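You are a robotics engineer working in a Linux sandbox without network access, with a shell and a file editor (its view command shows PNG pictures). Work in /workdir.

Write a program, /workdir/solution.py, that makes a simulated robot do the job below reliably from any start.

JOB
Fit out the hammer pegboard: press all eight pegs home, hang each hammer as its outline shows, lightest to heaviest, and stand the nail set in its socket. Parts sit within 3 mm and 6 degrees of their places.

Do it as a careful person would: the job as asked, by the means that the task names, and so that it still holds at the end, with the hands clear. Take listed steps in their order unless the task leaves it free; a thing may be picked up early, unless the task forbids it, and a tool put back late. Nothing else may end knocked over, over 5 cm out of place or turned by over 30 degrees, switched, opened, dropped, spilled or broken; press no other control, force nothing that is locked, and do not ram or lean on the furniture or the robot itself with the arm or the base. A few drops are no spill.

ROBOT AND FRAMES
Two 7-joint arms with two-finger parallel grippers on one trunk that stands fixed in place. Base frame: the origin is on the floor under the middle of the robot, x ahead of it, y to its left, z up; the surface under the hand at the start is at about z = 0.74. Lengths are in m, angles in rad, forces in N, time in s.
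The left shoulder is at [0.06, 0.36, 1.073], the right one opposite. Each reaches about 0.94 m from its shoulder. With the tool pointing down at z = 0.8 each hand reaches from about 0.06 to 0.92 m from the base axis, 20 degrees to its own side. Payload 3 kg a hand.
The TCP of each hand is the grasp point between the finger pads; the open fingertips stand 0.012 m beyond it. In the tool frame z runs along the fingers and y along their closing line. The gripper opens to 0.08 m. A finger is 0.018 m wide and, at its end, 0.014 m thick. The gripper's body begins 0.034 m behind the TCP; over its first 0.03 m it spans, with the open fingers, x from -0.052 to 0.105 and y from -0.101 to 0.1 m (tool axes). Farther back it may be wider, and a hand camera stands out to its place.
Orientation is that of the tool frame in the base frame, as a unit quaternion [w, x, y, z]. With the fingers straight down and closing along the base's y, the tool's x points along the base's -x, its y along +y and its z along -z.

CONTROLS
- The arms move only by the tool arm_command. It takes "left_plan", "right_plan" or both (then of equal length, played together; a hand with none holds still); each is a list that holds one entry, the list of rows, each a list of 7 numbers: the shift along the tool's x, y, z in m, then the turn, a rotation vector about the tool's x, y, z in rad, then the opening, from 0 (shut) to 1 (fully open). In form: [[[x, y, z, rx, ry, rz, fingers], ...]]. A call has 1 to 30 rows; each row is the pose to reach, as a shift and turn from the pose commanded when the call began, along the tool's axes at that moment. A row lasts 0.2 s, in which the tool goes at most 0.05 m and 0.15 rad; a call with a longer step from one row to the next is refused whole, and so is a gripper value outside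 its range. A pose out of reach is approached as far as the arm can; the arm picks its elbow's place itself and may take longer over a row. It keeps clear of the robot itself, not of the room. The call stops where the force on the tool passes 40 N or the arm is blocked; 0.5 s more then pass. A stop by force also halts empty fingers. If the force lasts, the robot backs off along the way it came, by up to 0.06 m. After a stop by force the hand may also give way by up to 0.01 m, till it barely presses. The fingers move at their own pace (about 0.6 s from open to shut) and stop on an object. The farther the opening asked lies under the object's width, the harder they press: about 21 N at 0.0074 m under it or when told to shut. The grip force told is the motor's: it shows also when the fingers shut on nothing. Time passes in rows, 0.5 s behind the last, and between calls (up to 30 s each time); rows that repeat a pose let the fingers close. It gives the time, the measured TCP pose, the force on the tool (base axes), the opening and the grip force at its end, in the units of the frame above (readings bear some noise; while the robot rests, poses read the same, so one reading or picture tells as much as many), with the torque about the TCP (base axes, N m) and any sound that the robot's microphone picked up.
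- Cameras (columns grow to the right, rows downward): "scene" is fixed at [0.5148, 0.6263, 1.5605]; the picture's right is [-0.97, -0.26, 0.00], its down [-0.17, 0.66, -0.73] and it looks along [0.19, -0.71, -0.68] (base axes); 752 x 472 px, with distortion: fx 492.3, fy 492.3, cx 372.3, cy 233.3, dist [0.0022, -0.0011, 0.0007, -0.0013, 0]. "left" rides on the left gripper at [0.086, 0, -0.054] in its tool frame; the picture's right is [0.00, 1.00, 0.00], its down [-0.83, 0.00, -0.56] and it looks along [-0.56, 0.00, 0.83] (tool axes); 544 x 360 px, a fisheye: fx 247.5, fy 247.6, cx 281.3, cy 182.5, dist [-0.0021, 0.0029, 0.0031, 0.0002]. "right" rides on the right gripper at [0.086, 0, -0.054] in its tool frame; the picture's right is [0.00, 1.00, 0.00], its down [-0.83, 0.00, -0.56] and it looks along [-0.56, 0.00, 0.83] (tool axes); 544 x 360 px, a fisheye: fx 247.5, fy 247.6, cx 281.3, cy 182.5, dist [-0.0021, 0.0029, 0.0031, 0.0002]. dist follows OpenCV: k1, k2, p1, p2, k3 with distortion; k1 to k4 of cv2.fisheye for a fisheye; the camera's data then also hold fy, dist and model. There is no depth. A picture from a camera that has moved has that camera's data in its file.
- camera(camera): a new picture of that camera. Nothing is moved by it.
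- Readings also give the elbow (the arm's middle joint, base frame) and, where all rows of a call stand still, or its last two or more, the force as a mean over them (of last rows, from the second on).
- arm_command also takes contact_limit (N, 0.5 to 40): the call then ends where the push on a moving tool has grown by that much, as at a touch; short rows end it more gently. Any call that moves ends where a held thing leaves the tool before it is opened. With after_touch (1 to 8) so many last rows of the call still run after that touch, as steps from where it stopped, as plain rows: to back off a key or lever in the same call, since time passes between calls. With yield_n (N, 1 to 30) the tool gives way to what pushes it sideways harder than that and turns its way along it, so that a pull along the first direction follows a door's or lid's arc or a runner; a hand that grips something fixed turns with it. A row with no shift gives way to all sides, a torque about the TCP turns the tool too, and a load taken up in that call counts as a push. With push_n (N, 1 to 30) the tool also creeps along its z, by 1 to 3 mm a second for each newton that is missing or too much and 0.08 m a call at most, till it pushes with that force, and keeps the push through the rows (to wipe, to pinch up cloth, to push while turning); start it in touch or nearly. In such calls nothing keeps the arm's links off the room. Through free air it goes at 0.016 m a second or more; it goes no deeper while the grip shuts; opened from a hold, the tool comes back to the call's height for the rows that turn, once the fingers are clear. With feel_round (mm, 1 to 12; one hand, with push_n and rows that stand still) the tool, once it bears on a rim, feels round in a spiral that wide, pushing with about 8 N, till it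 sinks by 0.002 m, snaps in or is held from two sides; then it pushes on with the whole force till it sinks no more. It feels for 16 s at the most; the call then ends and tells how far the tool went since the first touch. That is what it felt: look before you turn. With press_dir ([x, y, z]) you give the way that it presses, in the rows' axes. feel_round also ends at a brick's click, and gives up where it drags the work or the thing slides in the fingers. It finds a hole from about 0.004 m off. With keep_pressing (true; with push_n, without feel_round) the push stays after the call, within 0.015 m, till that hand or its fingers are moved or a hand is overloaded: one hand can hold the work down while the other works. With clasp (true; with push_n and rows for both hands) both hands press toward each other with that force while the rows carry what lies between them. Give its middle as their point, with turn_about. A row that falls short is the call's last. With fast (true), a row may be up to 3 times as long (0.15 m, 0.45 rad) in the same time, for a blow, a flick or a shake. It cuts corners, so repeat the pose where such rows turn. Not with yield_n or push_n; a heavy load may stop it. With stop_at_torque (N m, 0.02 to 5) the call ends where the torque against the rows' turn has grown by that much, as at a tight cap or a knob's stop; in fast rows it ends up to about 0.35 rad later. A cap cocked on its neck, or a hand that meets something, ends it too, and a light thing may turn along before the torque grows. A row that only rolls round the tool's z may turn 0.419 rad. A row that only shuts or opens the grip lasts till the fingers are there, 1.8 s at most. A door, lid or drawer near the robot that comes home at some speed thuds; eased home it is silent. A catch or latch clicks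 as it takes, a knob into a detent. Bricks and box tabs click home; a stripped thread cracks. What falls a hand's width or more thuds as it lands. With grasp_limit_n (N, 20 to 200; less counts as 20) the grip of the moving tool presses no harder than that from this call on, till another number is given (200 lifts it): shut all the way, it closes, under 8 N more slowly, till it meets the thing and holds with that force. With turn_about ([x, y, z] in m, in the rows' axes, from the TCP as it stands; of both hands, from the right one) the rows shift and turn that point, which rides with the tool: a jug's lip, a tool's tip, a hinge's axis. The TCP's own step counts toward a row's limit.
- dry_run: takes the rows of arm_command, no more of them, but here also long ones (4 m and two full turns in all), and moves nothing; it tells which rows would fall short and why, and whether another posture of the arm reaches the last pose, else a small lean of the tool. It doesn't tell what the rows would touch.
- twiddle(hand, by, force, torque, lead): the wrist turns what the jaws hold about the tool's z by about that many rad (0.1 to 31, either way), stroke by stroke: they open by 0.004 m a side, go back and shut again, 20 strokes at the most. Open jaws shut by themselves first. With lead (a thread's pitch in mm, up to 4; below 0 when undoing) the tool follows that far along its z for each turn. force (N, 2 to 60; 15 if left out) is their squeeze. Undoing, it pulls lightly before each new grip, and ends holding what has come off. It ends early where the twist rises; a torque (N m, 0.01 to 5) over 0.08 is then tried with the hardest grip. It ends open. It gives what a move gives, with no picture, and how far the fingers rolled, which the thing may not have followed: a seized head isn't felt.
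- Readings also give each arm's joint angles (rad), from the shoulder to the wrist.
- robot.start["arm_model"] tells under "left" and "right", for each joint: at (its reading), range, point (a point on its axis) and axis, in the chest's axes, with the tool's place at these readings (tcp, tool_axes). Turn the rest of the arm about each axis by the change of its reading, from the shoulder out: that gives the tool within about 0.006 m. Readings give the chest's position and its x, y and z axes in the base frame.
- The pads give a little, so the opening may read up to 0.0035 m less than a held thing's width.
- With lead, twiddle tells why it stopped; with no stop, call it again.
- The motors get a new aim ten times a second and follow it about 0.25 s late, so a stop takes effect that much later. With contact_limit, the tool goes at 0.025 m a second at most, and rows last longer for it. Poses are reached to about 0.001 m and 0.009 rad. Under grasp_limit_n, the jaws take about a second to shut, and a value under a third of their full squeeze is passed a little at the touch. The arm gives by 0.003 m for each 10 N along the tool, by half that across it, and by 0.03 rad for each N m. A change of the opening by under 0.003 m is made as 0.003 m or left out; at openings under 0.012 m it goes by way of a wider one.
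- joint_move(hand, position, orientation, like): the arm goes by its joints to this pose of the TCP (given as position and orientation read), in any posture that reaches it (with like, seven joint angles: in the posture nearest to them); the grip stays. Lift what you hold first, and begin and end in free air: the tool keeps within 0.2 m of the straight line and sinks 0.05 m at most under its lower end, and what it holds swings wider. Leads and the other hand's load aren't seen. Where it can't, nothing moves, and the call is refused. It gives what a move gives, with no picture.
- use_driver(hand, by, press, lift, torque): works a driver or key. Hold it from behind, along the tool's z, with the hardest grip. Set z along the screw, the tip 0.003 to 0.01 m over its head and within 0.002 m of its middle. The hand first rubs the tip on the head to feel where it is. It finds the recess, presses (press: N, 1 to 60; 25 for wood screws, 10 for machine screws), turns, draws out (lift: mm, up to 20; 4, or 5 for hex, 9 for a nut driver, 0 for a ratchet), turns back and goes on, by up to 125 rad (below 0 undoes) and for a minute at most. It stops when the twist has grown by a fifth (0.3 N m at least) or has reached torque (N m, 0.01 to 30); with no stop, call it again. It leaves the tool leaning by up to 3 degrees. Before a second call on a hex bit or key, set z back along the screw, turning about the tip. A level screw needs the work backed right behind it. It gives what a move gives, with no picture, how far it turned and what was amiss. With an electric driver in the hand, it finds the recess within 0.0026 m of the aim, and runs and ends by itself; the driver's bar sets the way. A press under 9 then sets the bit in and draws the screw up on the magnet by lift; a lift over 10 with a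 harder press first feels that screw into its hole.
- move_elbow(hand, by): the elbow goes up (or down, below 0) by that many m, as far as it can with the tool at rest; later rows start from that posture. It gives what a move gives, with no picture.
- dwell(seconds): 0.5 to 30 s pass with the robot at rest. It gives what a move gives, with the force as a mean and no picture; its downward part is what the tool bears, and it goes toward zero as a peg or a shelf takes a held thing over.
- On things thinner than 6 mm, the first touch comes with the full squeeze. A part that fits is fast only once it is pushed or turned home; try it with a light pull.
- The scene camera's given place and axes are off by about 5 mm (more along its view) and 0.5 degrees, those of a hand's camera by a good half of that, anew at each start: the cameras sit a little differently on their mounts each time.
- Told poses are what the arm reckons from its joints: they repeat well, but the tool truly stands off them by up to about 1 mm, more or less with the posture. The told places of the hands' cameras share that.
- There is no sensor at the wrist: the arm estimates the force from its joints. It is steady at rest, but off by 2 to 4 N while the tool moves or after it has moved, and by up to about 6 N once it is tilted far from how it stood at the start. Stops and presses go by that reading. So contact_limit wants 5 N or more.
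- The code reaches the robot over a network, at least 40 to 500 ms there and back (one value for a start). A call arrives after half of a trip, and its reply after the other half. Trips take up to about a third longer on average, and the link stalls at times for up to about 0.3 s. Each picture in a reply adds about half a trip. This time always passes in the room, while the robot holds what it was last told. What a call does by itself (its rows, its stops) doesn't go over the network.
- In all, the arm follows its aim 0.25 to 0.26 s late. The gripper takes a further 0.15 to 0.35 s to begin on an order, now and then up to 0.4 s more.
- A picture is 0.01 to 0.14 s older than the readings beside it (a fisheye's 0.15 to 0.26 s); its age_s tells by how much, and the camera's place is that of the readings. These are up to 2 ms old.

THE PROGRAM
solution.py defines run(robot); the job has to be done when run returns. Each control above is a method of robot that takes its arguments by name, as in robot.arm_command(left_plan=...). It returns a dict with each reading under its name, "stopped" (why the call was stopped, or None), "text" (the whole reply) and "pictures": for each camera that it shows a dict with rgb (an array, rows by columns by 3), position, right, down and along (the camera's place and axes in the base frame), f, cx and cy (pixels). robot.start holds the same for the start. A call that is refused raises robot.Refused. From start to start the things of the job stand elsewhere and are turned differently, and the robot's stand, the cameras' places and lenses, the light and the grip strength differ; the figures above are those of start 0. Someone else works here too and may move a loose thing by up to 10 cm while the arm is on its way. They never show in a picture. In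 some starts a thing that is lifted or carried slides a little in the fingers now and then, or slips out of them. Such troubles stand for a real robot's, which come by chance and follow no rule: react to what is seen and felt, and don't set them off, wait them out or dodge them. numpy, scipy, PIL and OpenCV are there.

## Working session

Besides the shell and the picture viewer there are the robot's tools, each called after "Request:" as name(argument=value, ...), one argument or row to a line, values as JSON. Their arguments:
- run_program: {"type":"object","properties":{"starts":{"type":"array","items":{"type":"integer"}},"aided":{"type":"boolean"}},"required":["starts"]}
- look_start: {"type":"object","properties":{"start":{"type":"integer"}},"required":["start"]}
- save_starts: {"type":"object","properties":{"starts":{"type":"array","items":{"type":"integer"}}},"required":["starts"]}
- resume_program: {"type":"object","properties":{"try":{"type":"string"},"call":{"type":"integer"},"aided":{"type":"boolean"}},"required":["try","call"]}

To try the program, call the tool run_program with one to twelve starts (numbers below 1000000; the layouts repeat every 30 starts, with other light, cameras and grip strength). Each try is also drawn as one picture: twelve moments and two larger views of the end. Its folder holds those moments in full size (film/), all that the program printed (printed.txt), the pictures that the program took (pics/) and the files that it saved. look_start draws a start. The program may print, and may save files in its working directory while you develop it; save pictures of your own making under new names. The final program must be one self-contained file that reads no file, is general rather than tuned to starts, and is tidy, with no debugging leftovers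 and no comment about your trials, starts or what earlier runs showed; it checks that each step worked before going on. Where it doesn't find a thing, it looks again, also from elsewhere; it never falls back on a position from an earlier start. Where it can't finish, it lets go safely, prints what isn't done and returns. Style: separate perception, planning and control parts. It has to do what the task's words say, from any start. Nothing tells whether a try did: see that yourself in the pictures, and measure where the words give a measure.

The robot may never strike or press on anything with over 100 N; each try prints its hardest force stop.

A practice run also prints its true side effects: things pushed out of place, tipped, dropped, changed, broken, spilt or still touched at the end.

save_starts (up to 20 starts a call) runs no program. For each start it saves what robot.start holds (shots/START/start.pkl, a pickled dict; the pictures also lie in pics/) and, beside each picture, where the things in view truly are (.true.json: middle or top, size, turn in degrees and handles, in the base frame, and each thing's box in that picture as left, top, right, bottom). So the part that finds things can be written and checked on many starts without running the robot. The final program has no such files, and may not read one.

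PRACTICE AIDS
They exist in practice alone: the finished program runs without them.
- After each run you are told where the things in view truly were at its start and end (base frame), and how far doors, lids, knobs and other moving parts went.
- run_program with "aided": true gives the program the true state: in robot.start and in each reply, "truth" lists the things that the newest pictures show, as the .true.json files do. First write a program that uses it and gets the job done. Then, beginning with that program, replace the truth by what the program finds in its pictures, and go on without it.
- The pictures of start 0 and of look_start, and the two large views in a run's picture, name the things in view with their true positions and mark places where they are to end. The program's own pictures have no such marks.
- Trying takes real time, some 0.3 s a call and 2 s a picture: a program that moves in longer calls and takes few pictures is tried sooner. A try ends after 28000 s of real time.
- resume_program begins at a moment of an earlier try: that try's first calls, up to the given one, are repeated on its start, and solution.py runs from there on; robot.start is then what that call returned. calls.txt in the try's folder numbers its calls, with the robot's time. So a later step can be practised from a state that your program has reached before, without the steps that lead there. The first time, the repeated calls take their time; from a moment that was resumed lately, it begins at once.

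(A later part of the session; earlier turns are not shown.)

View /workdir/view/a.png

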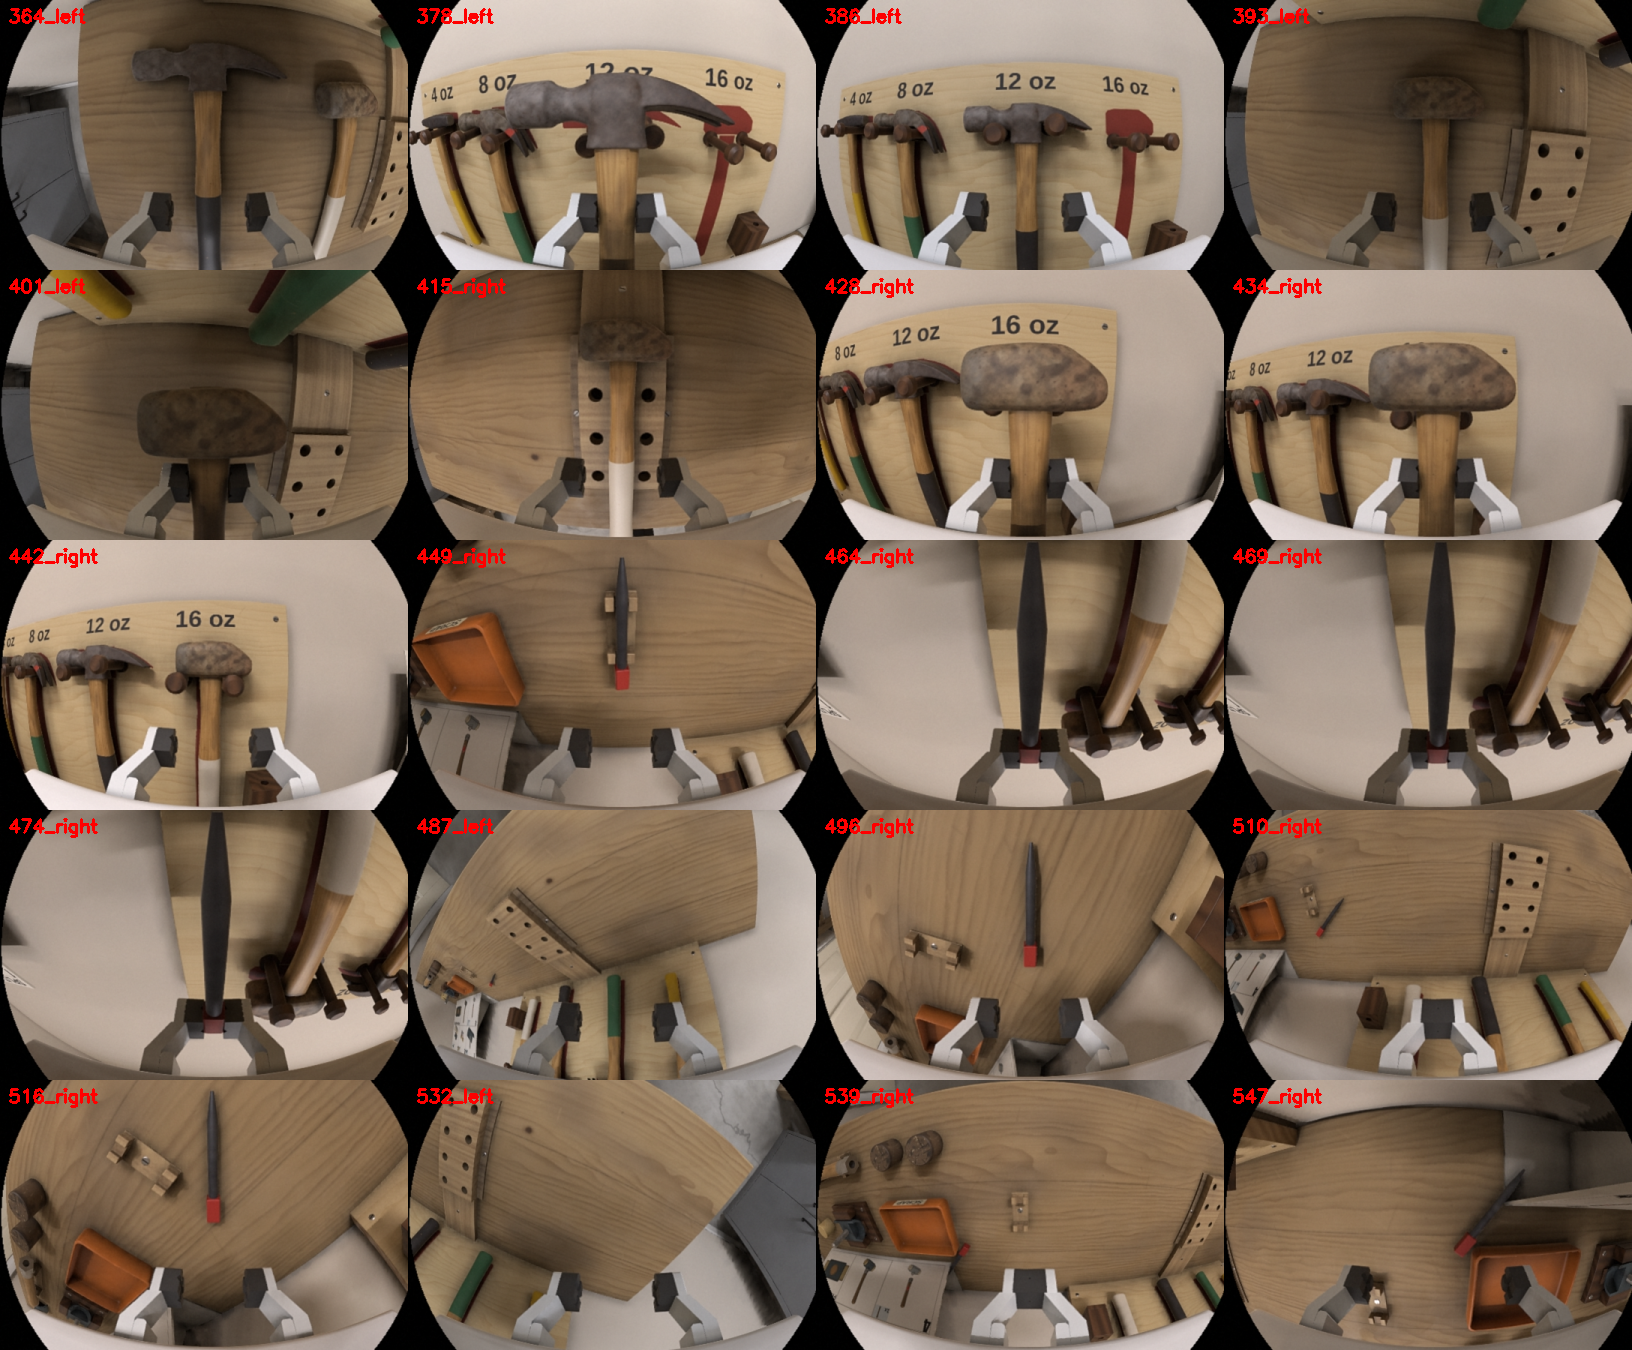

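```bash
cd /workdir && md5sum solution.py && ls runs | tail -15 && cat dev/mk.sh && wc -l src/*.py && cat runs/042_start106126/printed.txt | head -80
```

```text
3b05e45d26a8e5c55d6b70b16e70052c  solution.py
041_start91832
041_start92853
041_start93874
041_start94895
041_start95916
041_start96937
042_start100000
042_start101021
042_start102042
042_start103063
042_start104084
042_start105105
042_start106126
042_start97958
042_start98979
#!/bin/sh
cd /workdir; cat src/[a-z]_*.py > solution.py
[ "$1" = final ] || cat dev/hook.py >> solution.py
python3 -m py_compile solution.py && wc -l solution.py
   78 src/a_geometry.py
  249 src/b_models.py
  426 src/c_perception.py
  283 src/d_planning.py
  328 src/e_passages.py
  161 src/f_control.py
  443 src/g_job.py
 1968 total
16 oz cross peen hammer: the board doesn't show as it should
nail set: the board doesn't show as it should
nail set: the board doesn't show as it should
nail set: the board doesn't show as it should
nail set: it slipped out of the fingers
nail set: it slipped out of the fingers
nail set: the right hand fell short of its aim (stopped in row 1 (right hand): the held thing left the tool; the commanded pose is now the measured one)
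nail set: it slipped out of the fingers
Done: the pegs, the hammers and the nail set are home.
```

```bash
cd /workdir && cat src/c_perception.py
```

```text
# ======================================================================================
# Perception
# ======================================================================================

# From red, green and blue to brightness, red against green, and yellow against blue.
OPPONENT = np.array([[1 / 3, 1 / 3, 1 / 3], [1.5, -1.5, 0], [0.6, 0.6, -1.2]], np.float32)


def told_camera_pose(picture):
    pose = shift(*picture["position"])
    axes = np.array([picture["right"], picture["down"], picture["along"]]).T
    pose[:3, :3] = Rotation.from_matrix(axes).as_matrix()
    return pose


def sample(image, pixels):
    grid = np.asarray(pixels, np.float32).reshape(-1, pixels.shape[-2], 2)
    values = cv2.remap(image, grid, None, cv2.INTER_LINEAR)
    return values.reshape(pixels.shape[:-1] + image.shape[2:])


class View:
    """A picture with its lens, its pose, and a mask of where nothing known is in the way."""

    def __init__(self, picture, pose):
        self.pose = pose
        self.rgb = np.asarray(picture["rgb"], np.float32)
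        self.colour = cv2.GaussianBlur(self.rgb, (0, 0), 0.6) @ OPPONENT.T
        self.focus = np.array([picture["f"], picture.get("fy", picture["f"])])
        self.centre = np.array([picture["cx"], picture["cy"]])
        self.dist = np.r_[picture.get("dist", []), np.zeros(5)]
        self.fisheye = picture.get("model") == "fisheye"
        rows, columns = np.indices(self.rgb.shape[:2])
        self.free = np.zeros(rows.shape, np.uint8)
        self.fingers = self.free.copy()
        self.free[2:-2, 2:-2] = 1
        if self.fisheye:
            self.free[np.hypot(columns - self.centre[0], rows - self.centre[1]) > 1.06 * self.focus[0]] = 0

    def lens(self, points):
        """Pixels of points given in the camera's axes."""
        flat, depth, k = points[..., :2], points[..., 2:], self.dist
        if self.fisheye:
            radius = norm(flat)[..., None] + 1e-12
            angle = np.minimum(np.arctan2(radius, depth), 1.6)
            a2 = angle ** 2
            bent = flat / radius * angle * (1 + a2 * (k[0] + a2 * (k[1] + a2 * (k[2] + a2 * k[3]))))
        else:
            flat = np.clip(flat / np.maximum(depth, 1e-6), -2, 2)
            r2 = (flat ** 2).sum(-1, keepdims=True)
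            skew = np.array([k[3], k[2]])
            bent = flat * (1 + r2 * (k[0] + r2 * (k[1] + r2 * k[4])) + 2 * (flat @ skew)[..., None]) + r2 * skew
        return bent * self.focus + self.centre

    def pixels(self, points):
        return self.lens(placed(inv(self.pose), points))

    def cover(self, shape, pose, margin=0):
        """A mask of the pixels that a shape covers."""
        mask = np.zeros_like(self.free)
        for piece in shape.pieces:
            hull = cv2.convexHull(np.int32(self.pixels(placed(pose, piece)) * 16))
            cv2.fillConvexPoly(mask, hull, 1, shift=4)
        return cv2.dilate(mask, np.ones((2 * margin + 1,) * 2, np.uint8))

    def screened(self, parts):
        """A mask of what the hand, the thing in it and these parts hide."""
        mask = self.fingers.copy()
        for part in parts:
            mask |= self.cover(part.shape, part.pose, 3)
        return mask

    def range_to(self, shape, pose):
        return norm(placed(pose, shape.points.mean(0)) - self.pose[:3, 3])


def silhouette(view, shape, pose):
    """Points along a shape's outline in a view: in its own frame, as pixels, their outward normals, their paints."""
    to_camera = inv(view.pose) @ pose
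    fine = np.zeros(np.multiply(view.free.shape, 2), np.uint8)
    starts, ends, paints = [], [], []
    for piece, paint in zip(shape.pieces, shape.paints):
        pixels = view.lens(placed(to_camera, piece))
        hull = cv2.convexHull(np.float32(pixels), returnPoints=False)[:, 0]
        cv2.fillConvexPoly(fine, np.int32(pixels[hull] * 32), 1, shift=4)
        starts.append(piece[hull])
        ends.append(piece[np.roll(hull, -1)])
        paints += [paint] * len(hull)
    starts, ends = np.vstack(starts), np.vstack(ends)
    spans = view.lens(placed(to_camera, ends)) - view.lens(placed(to_camera, starts))
    lengths = norm(spans) + 1e-9
    total = np.cumsum(lengths)
    marks = np.arange(1e-3, total[-1], max(2.0, total[-1] / 4000))
    edge = np.searchsorted(total, marks)
    points = ends[edge] + (starts - ends)[edge] * ((total[edge] - marks) / lengths[edge])[:, None]
    pixels = view.lens(placed(to_camera, points))
    normals = spans[edge][:, ::-1] * [1, -1] / lengths[edge, None]
    keep = sample(fine, 2 * (pixels + 1.2 * normals)) == 0
    return points[keep], pixels[keep], normals[keep], np.array(paints)[edge[keep]]


class Trace:
    """The edges that a view shows near the outline of a shape."""

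    def __init__(self, view, shape, covered, pose, reach):
        self.view = view
        points, pixels, normals, paints = silhouette(view, shape, pose)
        free = np.uint8(view.free > covered)
        self.outline_size = len(points)
        self.points, self.normals, self.paints = points[:0], normals[:0], paints[:0]
        self.found, self.strength = pixels[:0], np.zeros(0)
        seen = (sample(free, pixels + 2 * normals) & sample(free, pixels - 2 * normals)) > 0
        if seen.any():
            self.points, self.normals, self.paints = points[seen], normals[seen], paints[seen]
            self._seek(pixels[seen], reach, free)

    def _seek(self, pixels, reach, free):
        """Along each normal, takes the sharp change of colour that has the shape's own paint on its inner side."""
        offsets = np.arange(-reach - 2.5, reach + 2.51, 0.5)
        probes = pixels[:, None] + offsets[:, None] * self.normals[:, None]
        aside = (self.normals[:, ::-1] * [1, -1])[:, None]
        profile = np.mean([sample(self.view.colour, probes + k * aside) for k in (-1, 0, 1)], axis=0)
        level = profile[..., 0].mean(1)[:, None] + 15
        change = norm(profile[:, 4:] - profile[:, :-4]) / level
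        own = sample(self.view.colour, pixels - 2.5 * self.normals)
        for paint in set(self.paints):
            own[self.paints == paint] = np.median(own[self.paints == paint], axis=0)
        unlike = norm((profile - own[:, None]) * [0.5, 1, 1]) / level
        inner, outer = unlike[:, :-10], unlike[:, 10:]
        before, middle, after = change[:, 2:-4], change[:, 3:-3], change[:, 4:-2]
        offsets = offsets[5:-5]
        merit = (np.sqrt(middle) * (middle >= before) * (middle >= after) * sample(free, probes[:, 5:-5])
                 * (outer + 0.05) / (outer + inner + 0.1) * np.exp(-(offsets / reach) ** 2))
        at = np.arange(len(pixels)), merit.argmax(1)
        between = 0.25 * (after - before)[at] / np.maximum((2 * middle - before - after)[at], 1e-6)
        self.found = pixels + (offsets[at[1]] + np.clip(between, -0.25, 0.25))[:, None] * self.normals
        self.strength = np.clip(middle[at] / 0.12, 0, 1) ** 2 * (merit[at] > 0)

    def misfit(self, pose):
        return ((self.view.pixels(placed(pose, self.points)) - self.found) * self.normals).sum(1)


SEEN, SURE, CLEAR = 0.5, 0.72, 0.86    # the support with which a fit is believed, is trusted, and leaves no doubt


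@dataclass
class Fit:
    pose: np.ndarray
    support: float    # share of the visible outline that lies on an edge
    visible: float    # share of the outline that could be seen
    weakest: float = 0.0    # the support of the edges that face the way with the least of it


UNSEEN = Fit(None, 0.0, 0.0)


def fit_shape(sights, guess, slack, reach, pivot=np.eye(4)):
    """Moves a rigid thing onto its edges; a sight is a view, a shape of the thing, and a mask of what hides that.

    slack tells how far the guess may be off, as a shift and turn in the frame pivot (given in the thing's own).
    """
    slack = np.array(slack, float)
    loose = np.flatnonzero(slack)
    amounts = np.zeros(len(loose))

    def pose_at(values):
        six = np.zeros(6)
        six[loose] = values * slack[loose]
        return guess @ pivot @ step(six) @ inv(pivot)

    def misfits(values):
        return np.concatenate([trace.misfit(pose_at(values)) for trace in traces])

    for span in np.round(np.r_[np.geomspace(reach, 2.5, 2 + int(reach) // 3), 2.5] * 2) / 2:
        traces = [Trace(*sight, pose_at(amounts), span) for sight in sights]
        if sum(len(trace.points) for trace in traces) < 12:
            return Fit(guess, 0.0, 0.0)
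        strength = np.concatenate([trace.strength for trace in traces])
        errors = misfits(amounts)
        slopes = np.array([misfits(amounts + 0.01 * unit) - errors for unit in np.eye(len(loose))]).T / 0.01
        change = np.zeros(len(loose))
        for tolerance in np.geomspace(span, 0.28 * span, 6):
            weights = strength / (1 + ((errors + slopes @ change) / tolerance) ** 2) ** 2 / tolerance ** 2
            weighted = slopes.T * weights
            change = -np.linalg.solve(weighted @ slopes + np.eye(len(loose)), weighted @ errors + amounts)
        amounts += change
    on_edge, ways = strength * (np.abs(misfits(amounts)) < 1.2), np.linspace(0, np.pi, 12, endpoint=False)
    facing = np.abs(np.vstack([trace.normals for trace in traces]) @ [np.cos(ways), np.sin(ways)]) + 1e-9
    return Fit(pose_at(amounts), on_edge.mean(), len(strength) / sum(trace.outline_size for trace in traces),
               (on_edge @ facing / facing.sum(0)).min())


def hand_view(picture, tool, mount, opening):
    """A hand camera's view; its mask leaves out the palm, and its fingers are noted apart."""
    view = View(picture, tool @ mount)
    view.free &= 1 - view.cover(PALM_EDGE, tool, 3)
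    view.fingers = view.cover(Shape(*[("hand", rings) for rings in fingers(FINGER, opening)]), tool, 2)
    return view


def calibrate_mount(picture, told_mount):
    """Where a hand's camera sits on its tool, from the pads of the open hand if they show."""
    fit = fit_shape([(View(picture, np.eye(4)), PADS, 0)], inv(told_mount), [3 * MM] * 3 + [0.004] * 3, 20, told_mount)
    return inv(fit.pose) if fit.support > 0.6 else told_mount


def search_board(views):
    """A rough pose of the board: where the red of the pictures best fills its painted handles."""
    on = np.array([placed(kind.home, (0, 0, -depth)) * [0, 1, 1] for kind in HAMMERS
                   for depth in np.linspace(0.01, kind.length - 0.01, 7)])
    heads, handles = on[::7], np.delete(on, np.s_[::7], axis=0)
    points = np.vstack([on, handles + [0, 0.03, 0], handles - [0, 0.03, 0], heads + [0, 0, 0.025]])
    weights = np.where(np.arange(len(points)) < len(on), 1.0, -len(on) / (len(points) - len(on)))
    reds = [cv2.GaussianBlur(np.clip(2.5 * np.log((view.rgb[..., 0] + 5) / (view.rgb[..., 1] + 5)) - 0.8, 0, 1)
                             * (view.free > view.fingers), (0, 0), 1.5) for view in views]

    def best(xs, ys, yaws):
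        poses = np.array([shift(x, y, TABLE_HEIGHT) @ turn(z=yaw) for x in xs for y in ys for yaw in yaws])
        spots = placed(poses, points)
        return poses[np.argmax(sum(sample(red, view.pixels(spots)) @ weights for view, red in zip(views, reds)))]

    rough = best(np.arange(0.7, 1.1, 0.012), np.arange(-0.4, 0.4, 0.01), [-0.15, 0, 0.15])
    near = np.linspace(-0.02, 0.02, 9)
    return best(rough[0, 3] + near, rough[1, 3] + near, np.linspace(-0.2, 0.2, 11))


def fit_board(views, scene, slack, reach):
    """Fits the board's face together with the pegs that are seated in it."""
    pegs = [part for part in scene.standing() if part.kind is PEG and part.done]
    others = scene.standing(pegs)
    sights = [(view, BOARD, view.screened(pegs + others)) for view in views]
    if pegs:
        row = Shape(*[(paint, placed(peg.home, rings)) for peg in pegs for paint, rings in SEATED_PEG.sections])
        sights += [(view, row, view.screened(others)) for view in views]
    return fit_shape(sights, scene.board, [slack] * 3 + [0.004, 0.004, slack * 2], reach, shift(*OUTLINES_MIDDLE))


TINT_AXES = np.array([[1 / 3, 1 / 3, 1 / 3], [1, -1, 0], [0.5, 0.5, -1]], np.float32)
TINT_SCALE = np.array([0.35, 0.08, 0.15], np.float32)


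def tints(view, board):
    """The view's colours measured against the table's own, or None if it shows too little of the table."""
    logs = np.log(cv2.GaussianBlur(view.rgb, (0, 0), 0.8) + 5) @ TINT_AXES.T
    pixels = view.pixels(placed(board, np.mgrid[-0.34:-0.02:0.01, -0.45:0.38:0.01, 0:1].reshape(3, -1).T))[None]
    seen = sample(np.uint8(view.free > view.fingers), pixels)[0] > 0
    return logs - np.median(sample(logs, pixels)[0][seen], axis=0) if seen.sum() > 200 else None


def likeness(tint, paint):
    wanted = np.float32(TINTS[paint]) / TINT_SCALE
    return np.clip(1.15 - 1.3 * norm(tint / TINT_SCALE - wanted) / norm(wanted), 0, 1).astype(np.float32)


def search_lying(view, board, kind, top, covered):
    """Rough poses of a part that lies on this top: where its paints show and their surround doesn't."""
    tint, height = tints(view, board), TOPS[top]
    if tint is None:
        return []
    cell, corner = 3 * MM, np.array([-0.42, -0.64])
    grid = np.mgrid[0:148, 0:350].transpose(1, 2, 0) * cell + corner
    pixels = view.pixels(placed(board, np.dstack([grid, np.full(grid.shape[:2], height + kind.rest_height)])))
    free = sample(np.uint8(view.free > covered), pixels)
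    maps = {paint: sample(likeness(tint, paint), pixels) * free for paint in set(kind.shape.paints)}

    probes = []
    for paint, rings in kind.shape.sections:
        middles = np.vstack([np.linspace(a, b, 1 + int(norm(b - a) / 0.012), endpoint=False)
                             for a, b in zip(rings.mean(1), rings.mean(1)[1:])])
        if abs(middles[:, 1]).max() > 0.01:
            middles = middles[abs(middles[:, 1]) < 0.03]
        probes.append((paint, middles, 1.0 if paint == kind.badge else 0.4))
    badge = np.vstack([middles for paint, middles, _ in probes if paint == kind.badge])
    anchor = badge.mean(0)
    ends = np.array([badge[0] + [0, 0, 0.01], badge[-1] - [0, 0, 0.02]]).repeat(len(badge) // 3 + 1, axis=0)
    aside = [0, kind.width / 2 + 0.011, 0]
    probes = [probe for probe in probes if probe[0] != kind.badge] + [
        (kind.badge, badge, 1.0), (kind.badge, np.vstack([badge + aside, badge - aside, ends]), -1.0)]

    edges = FURNITURE[top][0, :, :2]
    over = ((grid > edges.min(0) - kind.length / 3) & (grid < edges.max(0) + kind.length / 3)).all(2)
    cells = np.argwhere((maps[kind.badge] > 0.35) & over)
    cells = cells[np.argsort(-maps[kind.badge][tuple(cells.T)])][::1 + len(cells) // 700]
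    if not len(cells):
        return []
    headings = np.array([turn(z=angle) @ LYING @ shift(*-anchor) for angle in np.radians(np.arange(0, 360, 3))])
    scores = sum(weight * sample(maps[paint], (cells[:, None, None] + placed(headings, points)[..., :2] / cell)
                                 .reshape(len(cells), -1, 2)[..., ::-1]).reshape(len(cells), len(headings), -1).mean(2)
                 for paint, points, weight in probes)
    poses = []
    while len(poses) < 3 and scores.max() > 0.3:
        at, heading = np.unravel_index(scores.argmax(), scores.shape)
        poses.append(board @ shift(*(cells[at] * cell + corner), height + kind.rest_height) @ headings[heading])
        scores[np.ix_(norm(cells - cells[at]) * cell < kind.length / 3,
                      headings[:, :3, 2] @ headings[heading, :3, 2] > 0)] = 0
    return poses


def best_fit(sights, guesses, slack, reach, pivot=np.eye(4), enough=SURE):
    """The fit from the first guess that has enough support, else the best; a later one has to do clearly better."""
    best = Fit(guesses[0], 0.0, 0.0)
    for guess in guesses:
        fit = fit_shape(sights, guess, slack, reach, pivot)
        if fit.visible > 0.15 and fit.support > best.support + 0.04:
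            best = fit
        if best.support > enough:
            break
    return best


def sights_of(views, scene, part, pose):
    """A part in the views, hidden by the hand and by the parts that are nearer."""
    return [(view, part.shape, view.screened([
        other for other in scene.standing([part])
        if view.range_to(other.shape, other.pose) < view.range_to(part.shape, pose)])) for view in views]


NUDGES = np.array([shift(0, across * MM, along * MM) @ turn(x=angle) for along in range(-36, 37, 3)
                   for across in range(-16, 17, 2) for angle in np.radians(np.arange(-9, 9.1, 1.5))])


def nudged(view, shape, covered, rough):
    """The pose near a rough one of a lying part at which the most of its outline runs along edges."""
    points, _, normals, _ = silhouette(view, shape, rough)
    every = slice(None, None, 1 + len(points) // 70)
    middle = shift(z=shape.points[:, 2].min() / 2)
    poses = rough @ middle @ NUDGES @ inv(middle)
    pixels, width = view.pixels(placed(poses, points[every])), max(1.5, 0.5 / view.range_to(shape, rough))
    blurred, free = cv2.GaussianBlur(view.colour, (0, 0), width / 2), np.uint8(view.free > covered)
    inner, outer = (sample(blurred, pixels + side * width * normals[every]) for side in (-1, 1))
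    change = norm(outer - inner) / ((outer + inner)[..., 0] / 2 + 15)
    return poses[np.argmax(((np.sqrt(np.minimum(change, 0.5)) - 0.3) * sample(free, pixels)).sum(1))]


NEAR = 0.3    # the range within which a view tells how a part lies


def fit_resting(views, scene, part, guess, may_be_propped=True):
    """Fits a part that stands or lies on a top: flat on it, unless it was propped up before or clearly is now."""
    sights, middle = sights_of(views, scene, part, guess), shift(z=-part.kind.length / 2)
    span = min(view.range_to(part.shape, guess) for view in views)
    reach = np.clip(2.2 / span, 4, 12)
    if is_upright(guess):
        leaning = guess[2, 2] < 0.998
        return fit_shape(sights, guess, np.r_[0.005, 0.005, leaning * np.array([0.004, 0.1, 0.1, 0])], reach, middle)
    level = laid_down(scene.board, part.kind, guess)
    flat = fit_shape(sights, level, [0, 0.01, 0.01, 0.06, 0, 0], reach, middle)
    needed = max(flat.support + 0.1 * (distance(guess @ middle, level @ middle) < 6 * MM), SURE)
    if needed > 1 or flat.visible < 0.5 or span > NEAR or not may_be_propped:
        return flat
    propped = fit_propped(sights, scene.board, part.kind, guess, flat.pose, reach)
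    return flat if propped.support < needed else propped


def fit_propped(sights, board, kind, guess, flat, reach):
    """Fits a part that leans on something. Any roll about its long axis is left out, since the hand takes it level."""
    middle, camera = shift(z=-kind.length / 2), sights[0][0].pose

    def lowest(pose):
        return placed(inv(board) @ pose, kind.skin)[:, 2].min()

    def grounded(pose):
        """Moved along the line of sight till one end is on the table, which tells its distance better than a view."""
        ray = (pose @ middle - camera)[:3, 3]
        return shift(*-lowest(pose) * ray / ray[2]) @ pose

    tilted = [grounded(flat @ middle @ turn(y=tilt) @ inv(middle)) for tilt in (0.2, -0.2)]
    fit = best_fit(sights, [guess, flat, *tilted], [0.01, 0.01, 0.01, 0.06, 0.2, 0.3], reach, middle, CLEAR)
    if lowest(fit.pose) < -8 * MM:
        return UNSEEN
    pose = grounded(fit.pose) if lowest(fit.pose) < 6 * MM else fit.pose
    return replace(fit, pose=pose @ turn(z=np.arctan(pose[2, 1] / pose[2, 0])))


def search_resting(views, scene, part):
    """The best fit of a part that may be anywhere on the bench."""
    others, guesses = scene.standing([part]), []
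    for view, top in product(views, ["table", "rack", "cradle" if part.kind is NAIL_SET else "rack's tie"]):
        covered = view.screened(other for other in others if other.kind is part.kind or other.home is not None)
        for rough in search_lying(view, scene.board, part.kind, top, covered):
            guesses += [rough, nudged(*sights_of([view], scene, part, rough)[0], rough)]
    if part.kind is PEG:    # it looks much the same from either end, and it may have dropped back into the rack
        guesses += [guess @ shift(z=-PEG.length) @ turn(x=np.pi) for guess in guesses]
        guesses += [place @ lean for place in scene.free_rack_places() for lean in LEANS_IN_RACK]
    fits = [fit_resting(views, scene, part, guess, may_be_propped=False) for guess in guesses]
    best = max([fit for fit in fits if fit.visible > 0.4], key=lambda fit: fit.support + fit.weakest, default=UNSEEN)
    if best.support:
        best = fit_resting(views, scene, part, best.pose)
    if part.kind is PEG and not (best.weakest > 0.68 and views[0].range_to(PEG.shape, best.pose) < 0.42):
        return UNSEEN    # shadows and rails have the long edges of a peg, but not its ends
    return best


def fit_held(view, tool, kind, grasp):
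    """Fits a part between the pads, where it can have slid and pivoted."""
    slips = sorted(product((0, 5, -5, 10, -10, 17, -17, 25, -25), (0, 0.12, -0.12, 0.3, -0.3, 0.5, -0.5)),
                   key=lambda slip: abs(slip[0]) + 40 * abs(slip[1]))
    guesses = [tool @ turn(y=pivot) @ inv(grasp) @ shift(z=slide * MM) for slide, pivot in slips]
    covered = 0 if abs(grasp[2, 2]) > 0.9 else view.fingers
    slack = [0.0015 if kind is PEG else 0.004, 0.0005, 0.004, 0.012, 0.12, 0.15 * (kind in HAMMERS)]
    return best_fit([(view, kind.shape, covered)], guesses, slack, 10, shift(*grasp[:3, 3]), CLEAR)


def fit_placed(view, scene, part, pose):
    """Fits a part that should be at home with this pose; a hammer may turn out to hang back to front."""
    if part.kind is PEG:
        guesses = [pose @ shift(z=out * MM) for out in (0, 4, 8)] + list(pose @ LEANS_IN_HOLE)
        slack = [0.0005, 0.0005, 0.004, 0.01, 0.01, 0]
    elif part.kind is NAIL_SET:
        guesses, slack = [pose @ shift(z=out * MM) for out in (0, 6)], [0.001, 0.001, 0.004, 0.02, 0.02, 0.05]
    else:
        guesses, slack = [pose @ shift(x=-out * MM) for out in (0, 8, 18)], [0.004, 0.004, 0.004, 0.05, 0.02, 0.2]
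    sights = sights_of([view], scene, part, pose)
    fit = best_fit(sights, guesses, slack, 8)
    turned = best_fit(sights, guesses @ turn(z=np.pi), slack, 8) if part.kind in HAMMERS else UNSEEN
    return turned if turned.support > max(fit.support + 0.07, SURE) else fit


def misplacement(kind, home, pose):
    """How far a part is off its home, where 1 is what the job allows. A hammer has some play along its pegs."""
    spots = np.outer([0, -kind.length / 2], [0, 0, 1])
    shifts = (placed(inv(home) @ pose, spots) - spots) * [0.4 if kind in HAMMERS else 1, 1, 1]
    turns = step_between(home, pose)[3:] * [1, 1, 0.7 * (kind in HAMMERS)]
    return max(norm(shifts).max() / (3 * MM), norm(turns) / np.radians(6))
```

```bash
cd /workdir && cat src/g_job.py
```

```text
# ======================================================================================
# The job
# ======================================================================================

class Job:
    TRIES = 10
    OUTLOOKS = [(-0.1, 0.14, 0.3), (-0.1, -0.14, 0.3), (-0.2, 0.25, 0.22), (-0.2, -0.36, 0.22), (-0.15, 0, 0.2),
                (-0.08, 0.25, 0.2), (-0.08, -0.3, 0.2), (-0.27, 0.08, 0.18), (-0.27, -0.15, 0.18), (-0.15, -0.5, 0.3)]

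    def __init__(self, robot):
        self.arms = [Arm(robot, side) for side in ("left", "right")]
        self.rests = {arm: rest_posture(arm.kinematics, arm.posture) for arm in self.arms}
        self.pegs = [Part(PEG) for _ in PEG_HOMES]
        self.hammers, self.nail_set = [Part(kind) for kind in HAMMERS], Part(NAIL_SET)
        self.tools = self.hammers + [self.nail_set]
        self.scene = Scene(None, self.pegs + self.tools)
        self.outlooks = cycle(self.OUTLOOKS)
        self.carrier = None    # the arm that has a part in a grasp for its home
        self.setbacks = 0      # in the present step

    def run(self):
        if not self.attempt("finding the board", self.find_board):
            print("Not done: the board was not found, so nothing was moved.")
            return
        self.attempt("finding the parts", self.find_parts)
        for _ in range(2):
            for title, action, target in self.open_steps():
                self.attempt(title, action, target)
            self.attempt("last look", self.inspect)
            if not self.open_steps():
                break
        for arm in self.arms:
            self.attempt("clearing the hands", self.retire, arm)
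        undone = [title for title, _, _ in self.open_steps()]
        print(f"Not done: {', '.join(undone)}." if undone else "Done: the pegs, the hammers and the nail set are home.")

    def open_steps(self):
        """What is still to do, in its order. The row of pegs ends at the side that the arms reach best."""
        holes = list(enumerate(PEG_HOMES, 1))[::-1 if self.scene.board[1, 3] > 0 else 1]
        steps = [(f"peg {number} from the left", self.press_peg, home) for number, home in holes
                 if not any(peg.done and peg.home is home for peg in self.pegs)]
        steps += [(part.kind.name, self.hang, part) for part in self.hammers if not part.done]
        return steps + [(NAIL_SET.name, self.stand, self.nail_set)] * (not self.nail_set.done)

    def attempt(self, title, action, *arguments):
        """Tries a step till it works, backing out after each setback; tells whether it did."""
        for self.setbacks in range(self.TRIES):
            try:
                for arm in self.arms:
                    arm.leave()
                action(*arguments)
                return True
            except Setback as setback:
                print(f"{title}: {setback}")
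        return False

    # ---- Looking

    def find_board(self):
        views = [arm.look() for arm in self.arms]
        self.scene.board = search_board(views)
        fit = fit_board(views, self.scene, 0.012, 10)
        if fit.support < SEEN:
            for arm in self.arms:
                arm.leave(shift(-0.02, 0, 0.015) @ arm.aim @ turn(y=-0.05))
            raise Setback("it doesn't show from here")
        self.set_board(fit.pose)
        self.update(views, self.tools)

    def find_parts(self):
        views = [view for outlook in self.OUTLOOKS[:2] for view in self.look_at(*outlook)]
        fit = fit_board(views, self.scene, 0.005, 8)
        if fit.support >= SEEN:
            self.set_board(fit.pose)
        self.update(views, self.tools)

    def set_board(self, pose):
        """Stands the board level on the table, and takes the pegs to be in their rack till a near look says not."""
        x, y, _ = placed(pose, OUTLINES_MIDDLE)
        self.scene.board = shift(x, y, TABLE_HEIGHT) @ turn(z=np.arctan2(pose[1, 0], pose[0, 0]))
        for peg, place in zip(self.pegs, RACK_PLACES):
            peg.pose = self.scene.board @ place

    def look_at(self, x, y, span, z=0.04):
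        """A list with a hand's view of a point of the board's frame, empty if no hand gets there."""
        target = placed(self.scene.board, (x, y, z))
        for arm in self.arms[::1 if y > 0 else -1]:
            passage = self.planner(arm).best(looking_passages(target, self.scene.board, span))
            if passage:
                self.travel(arm, passage)
                return [arm.look()]
        return []

    def update(self, views, wanted):
        """Renews the poses of the wanted parts and of the loose tools near by: about where they were, else anywhere.

        A wanted part that should show and doesn't is lost; another stays an obstacle till it is seen elsewhere.
        """
        doubtful = {}
        for part in dict.fromkeys([*wanted, *self.loose(self.tools)]) if views else ():
            if part.pose is None:
                doubtful[part] = UNSEEN
            elif part in wanted or any(view.range_to(part.shape, part.pose) < NEAR for view in views):
                fit = fit_resting(views, self.scene, part, part.pose)
                if fit.visible < (0.2 if part in wanted else 0.5):
                    continue
                if fit.support > SURE:
                    part.pose = fit.pose
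                else:
                    doubtful[part] = fit
        for part, there in doubtful.items():
            elsewhere = search_resting(views, self.scene, part)
            if elsewhere.support >= max(SEEN, there.support + (0.1 if part in wanted else 0.25)):
                part.pose = elsewhere.pose
            elif part in wanted:
                part.pose = there.pose if there.support >= SEEN else None

    def loose(self, parts):
        return [part for part in parts if part.home is None and all(arm.part is not part for arm in self.arms)]

    def look_around(self, wanted):
        """Looks over the bench from one place after another till none of these parts is lost."""
        for count in range(len(self.OUTLOOKS)):
            lost = [part for part in wanted if part.pose is None]
            if lost and (count < 2 or lost == wanted):
                self.update(self.look_at(*next(self.outlooks)), lost)

    def look_closely(self, part):
        x, y, _ = placed(inv(self.scene.board) @ part.pose, (0, 0, -part.kind.length / 2))
        self.update(self.look_at(min(x, -0.08), y, 0.2), [part])

    def renew_grasp(self, arm):
        """Looks how the held part sits in the hand; gives the view with that part masked, or None if it can't tell."""
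        view, part = arm.look(), arm.part
        fit = fit_held(view, arm.pose, part.kind, arm.grasp)
        if fit.support < SEEN:
            return None
        arm.grasp = inv(fit.pose) @ arm.pose
        view.fingers |= view.cover(part.shape, fit.pose, 4)
        return view

    def board_in(self, view):
        """The board as a hand's camera has it, which cancels what that camera is off by."""
        fit = fit_board([view], self.scene, 0.003, 8)
        if fit.support < SEEN:
            raise Setback("the board doesn't show as it should")
        return fit.pose

    def judge(self, view, part, board, leeway):
        """Notes how a part that was put at home sits there, or that it is gone if a second look agrees."""
        fit = fit_placed(view, self.scene, part, board @ part.home)
        if fit.visible < 0.15:
            return
        needed, (x, y, z) = SURE if part.kind is PEG else 0.8 * SEEN, part.home[:3, 3]
        for view in self.look_at(x, y, 0.2, z) if fit.support < needed else ():
            board = self.board_in(view)
            fit = fit_placed(view, self.scene, part, board @ part.home)
        if fit.support < needed:
            part.lose()
            return
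        part.pose = self.scene.board @ inv(board) @ fit.pose
        part.done = misplacement(part.kind, board @ part.home, fit.pose) < leeway

    def inspect(self):
        """Looks whether all that was put at home is still there."""
        self.put_down()
        for side in (1, -1):
            for view, part in product(self.look_at(-0.03, 0.13 * side, 0.27, 0.24), self.tools):
                if part.home is not None and part.home[1, 3] * side > 0:
                    self.judge(view, part, self.board_in(view), 2)

    # ---- Getting about

    def other(self, arm):
        return self.arms[arm is self.arms[0]]

    def planner(self, arm, other_parked=True):
        room, other = Room(self.scene), self.other(arm)
        room.add_arm(other.kinematics, self.rests[other] if other_parked else other.posture)
        return Planner(arm.kinematics, arm.posture, room, np.clip(self.setbacks - 2, 0, 3))

    def planners(self):
        return {arm: self.planner(arm) for arm in self.arms}

    def go(self, arm, posture):
        stops = self.planner(arm, other_parked=False).route(posture, arm.points())
        if stops is None:
            raise Setback(f"no clear way for the {arm.side} arm")
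        if distance(arm.pose, arm.kinematics.pose(stops[0])) > 0.01:
            arm.leave(arm.kinematics.pose(stops[0]))
        for stop in stops[1:]:
            arm.swing(stop)

    def park(self, arm):
        if norm(arm.posture - self.rests[arm]) > 0.3:
            self.go(arm, self.rests[arm])

    def travel(self, arm, passage):
        """Takes an arm to the start of a passage, with the other one out of its way."""
        self.park(self.other(arm))
        self.go(arm, passage.posture)
        if distance(arm.pose, passage.poses[0]) > 0.005:
            arm.leave(passage.poses[0])

    def retire(self, arm):
        self.put_down()
        self.park(arm)

    # ---- Handling

    def approach(self, arm, passage):
        """Looks at a passage's part and follows it till the fingers are there; gives the poses that are left."""
        part, expected = passage.part, passage.part.pose
        arm.open(passage.opening)
        self.travel(arm, passage)
        if part.home is None:
            self.update([arm.look()], [part])
        if part.pose is None:
            raise Setback("it is not where it was")
        hover, grip, *onward = poses = [part.pose @ inv(expected) @ pose for pose in passage.poses]
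        change, sunk = step_between(arm.aim, hover), (passage.poses[1] - grip)[2, 3]
        if (norm(change[:3]) > 0.015 or norm(change[3:]) > 0.1 or sunk > TIP_GAP
                or self.planner(arm).gap(replace(passage, poses=poses)) < MM):
            raise Setback("things lie otherwise than they did")
        if arm.feel(line(hover, grip, 2)[0], 0.012, touch=15) > 3 * MM or arm.feel(grip) > 3 * MM:
            raise Setback("the fingers met something on their way")
        return onward

    def grip(self, arm, passage):
        """Follows a passage till the fingers hold its part; gives the poses that are left."""
        part, onward = passage.part, self.approach(arm, passage)
        arm.shut()
        part.lose()
        if not arm.holds(part.kind, passage.grasp):
            arm.open(passage.opening)
            raise Setback("the fingers didn't close on it")
        arm.part, arm.first_grasp, arm.grasp = part, passage.grasp, passage.grasp
        return onward

    def pick(self, arm, passage):
        arm.leave(*self.grip(arm, passage))

    def slide(self, arm, passage):
        """Moves a part along the top that it lies on, between the fingers or under them, and looks where it ends."""
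        if passage.grips:
            arm.feel(self.grip(arm, passage)[-1], 0.004)
        else:
            end = self.approach(arm, passage)[-1]
            arm.drag(-self.scene.board[:3, 2], (end - arm.aim)[:3, 3])
        passage.part.pose = arm.pose @ inv(passage.grasp)
        arm.open(passage.opening)
        arm.leave(backed(arm.aim))
        self.look_closely(passage.part)

    def lay(self, arm, places):
        """Lays the held part down at one of these poses, which come with their costs.

        If it has pivoted too far for the hand to lay it level, the top that it is set on turns it back.
        """
        part, board = arm.part, self.scene.board
        self.renew_grasp(arm)
        grasps = (arm.grasp, 0), (arm.first_grasp, 2)
        passage = self.planner(arm).best([laying_passage(part, pose, grasp, board, cost + extra)
                                          for pose, cost in places for grasp, extra in grasps])
        if passage is None:
            raise Setback("no place to lay it down")
        self.travel(arm, passage)
        _, near, down, away = passage.poses
        if arm.feel(near, 0.012, touch=15) > 3 * MM:
            raise Setback("it met something on its way down")
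        if arm.feel(down, 0.002) > 8 * MM and is_upright(passage.goal):
            arm.press(-board[:3, 2], 10, feel_round=4)
            arm.ease_off()
        part.pose = board @ passage.goal
        if not is_upright(part.pose):
            part.pose = laid_down(board, part.kind, part.pose)
        arm.open(passage.opening)
        arm.leave(away)

    def put_down(self):
        for arm in self.arms:
            if arm.part:
                kind = arm.part.kind
                self.lay(arm, standing_places(kind, self.scene) + lying_places(kind, self.scene.board))

    def rearrange(self, part):
        """Puts a part where it can be fetched from, or at least where it can be picked; tells whether it could."""
        planners = self.planners()
        if relay := plan_relay(planners, part, self.scene):
            arm, pick, places = relay
            self.pick(arm, pick)
            self.lay(arm, places)
        elif slide := best_choice(planners, sliding_passages(part, self.scene)):
            self.slide(*slide)
        elif pick := best_choice(planners, freeing_passages(part, self.scene.board)):
            self.pick(*pick)
            self.put_down()
        elif slide := best_choice(planners, sliding_passages(part, self.scene, scraping=True)):
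            self.slide(*slide)
        else:
            return False
        return True

    def make_fetchable(self, part):
        """Rearranges a part, or else a tool that lies against it, once a near look has borne out that it must be."""
        if self.rearrange(part):
            return
        against = [tool for tool in self.loose(self.scene.standing([part, *self.pegs])) if tool.touches(part)]
        if self.setbacks < 2 or not any(self.rearrange(tool) for tool in against):
            self.look_closely(part)
            raise Setback("no grasp takes it home")

    def take(self, parts, home):
        """Picks one of these like parts in a grasp that takes it home."""
        self.carrier = None
        self.put_down()
        for _ in range(3):
            self.look_around(parts)
            found = [part for part in parts if part.pose is not None]
            if not found:
                raise Setback("it is nowhere to be seen")
            lying = [part for part in found if not is_upright(part.pose)]
            for group in [[part for part in found if part not in lying]] + [[part] for part in lying]:
                plan = group and plan_fetch(self.planners(), group, home, self.scene.board)
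                if plan:
                    self.carrier = plan[0]
                    self.pick(*plan)
                    return
            if lying:
                self.make_fetchable(lying[0])
        raise Setback("no grasp takes it home")

    def bring(self, parts, home):
        """Brings one of these parts before its home; gives the arm, the passage there and the board as seen now."""
        if not (self.carrier and self.carrier.part in parts):
            self.take(parts, home)
        arm = self.carrier
        passage = self.planner(arm).best(homing_passages(arm.part, home, arm.grasp, self.scene.board))
        if passage is None:
            self.put_down()
            raise Setback("no way home in that grasp")
        self.travel(arm, passage)
        if arm.feel(passage.poses[1], 0.012, touch=15) > 3 * MM:
            raise Setback("it met something on its way to the board")
        view = self.renew_grasp(arm)
        if view is None:
            self.put_down()
            raise Setback("it didn't show in the hand as it should")
        board = self.board_in(view)
        if self.planner(arm).gap(homing_passage(arm.part, passage.goal, arm.grasp, self.scene.board)) < 0:
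            raise Setback("it has slid in the fingers")
        return arm, homing_passage(arm.part, passage.goal, arm.grasp, board), board

    def release(self, arm, passage, home, board=None):
        """Lets go of a part at its home, draws back and looks how it sits, less strictly each time it is put there."""
        part = arm.part
        part.home, part.pose, part.placings = home, self.scene.board @ home, part.placings + 1
        arm.open(passage.opening)
        arm.leave(shift(*(passage.poses[-1] - passage.poses[-2])[:3, 3]) @ arm.aim)
        view = arm.look()
        leeway = 0.8 + 0.1 * part.placings if part.kind in HAMMERS else 1.5
        self.judge(view, part, self.board_in(view) if board is None else board, leeway)
        if not part.done:
            raise Setback("it isn't at its place" if part.home is None else "it doesn't sit right")

    # ---- The steps

    def press_peg(self, home):
        begun = [peg for peg in self.pegs if peg.home is home]
        if begun:
            self.push_home(begun[0])
            return
        arm, passage, board = self.bring([peg for peg in self.pegs if peg.home is None], home)
        peg, inward = arm.part, board[:3, 0]

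        def depth():
            return placed(inv(board) @ arm.pose @ inv(arm.grasp), (0, 0, -PEG.length))[0]

        arm.glide(moved(passage.poses[1], board, x=LOOK_GAP - 4 * MM))
        arm.feel(passage.poses[2], 0.002)
        for options in ({}, {"feel_round": 4}):
            if depth() < 4 * MM:
                arm.press(inward, 12, **options)
        if depth() < 4 * MM:
            raise Setback("it didn't find its hole")
        snapped = arm.snap_in(inward)
        if not snapped:
            self.renew_grasp(arm)
            if depth() < 7 * MM:
                raise Setback("it didn't go into its hole")
        self.release(arm, passage, home)
        if not snapped:
            peg.done = False
            raise Setback("it didn't snap in")

    def push_home(self, peg):
        push = best_choice(self.planners(), pushing_passages(peg, self.scene.board))
        if push is None:
            raise Setback("no way to push it")
        arm, passage = push
        arm.shut()
        self.travel(arm, passage)
        arm.glide(passage.poses[1])
        arm.feel(passage.poses[2], 0.0015)
        peg.placings += 1
        snapped = arm.snap_in(self.scene.board[:3, 0])
        arm.leave()
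        arm.open(0.05)
        view = arm.look()
        self.judge(view, peg, self.board_in(view), 1.5 if snapped else 0.3 + 0.15 * peg.placings)
        if not peg.done:
            raise Setback("it still isn't home")

    def hang(self, part):
        pegs = [peg for peg in self.pegs if peg.done and abs(peg.home[1, 3] - part.kind.home[1, 3]) < 0.035]
        if len(pegs) < 2:
            return
        arm, passage, board = self.bring([part], part.kind.home)
        _, before, inside, over, home, _ = passage.poses
        arm.glide(before)
        if arm.feel(inside, 0.005) > 4 * MM:
            raise Setback("it met a peg on its way in")
        arm.feel(over, 0.003, touch=7)
        if (arm.force - arm.free_force)[2] < 4:    # the pegs don't bear it yet
            arm.feel(home, 0.001, touch=5)
        self.release(arm, passage, part.kind.home, board)

    def stand(self, part):
        if part.home is not None:
            self.inspect()
            return
        arm, passage, board = self.bring([part], part.kind.home)
        _, _, over, home, _ = passage.poses
        arm.glide(over)
        if arm.feel(moved(home, board, z=-3 * MM), 0.003) > 12 * MM:
            raise Setback("it didn't go into its socket")
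        self.release(arm, passage, part.kind.home, board)


def run(robot):
    Job(robot).run()
```

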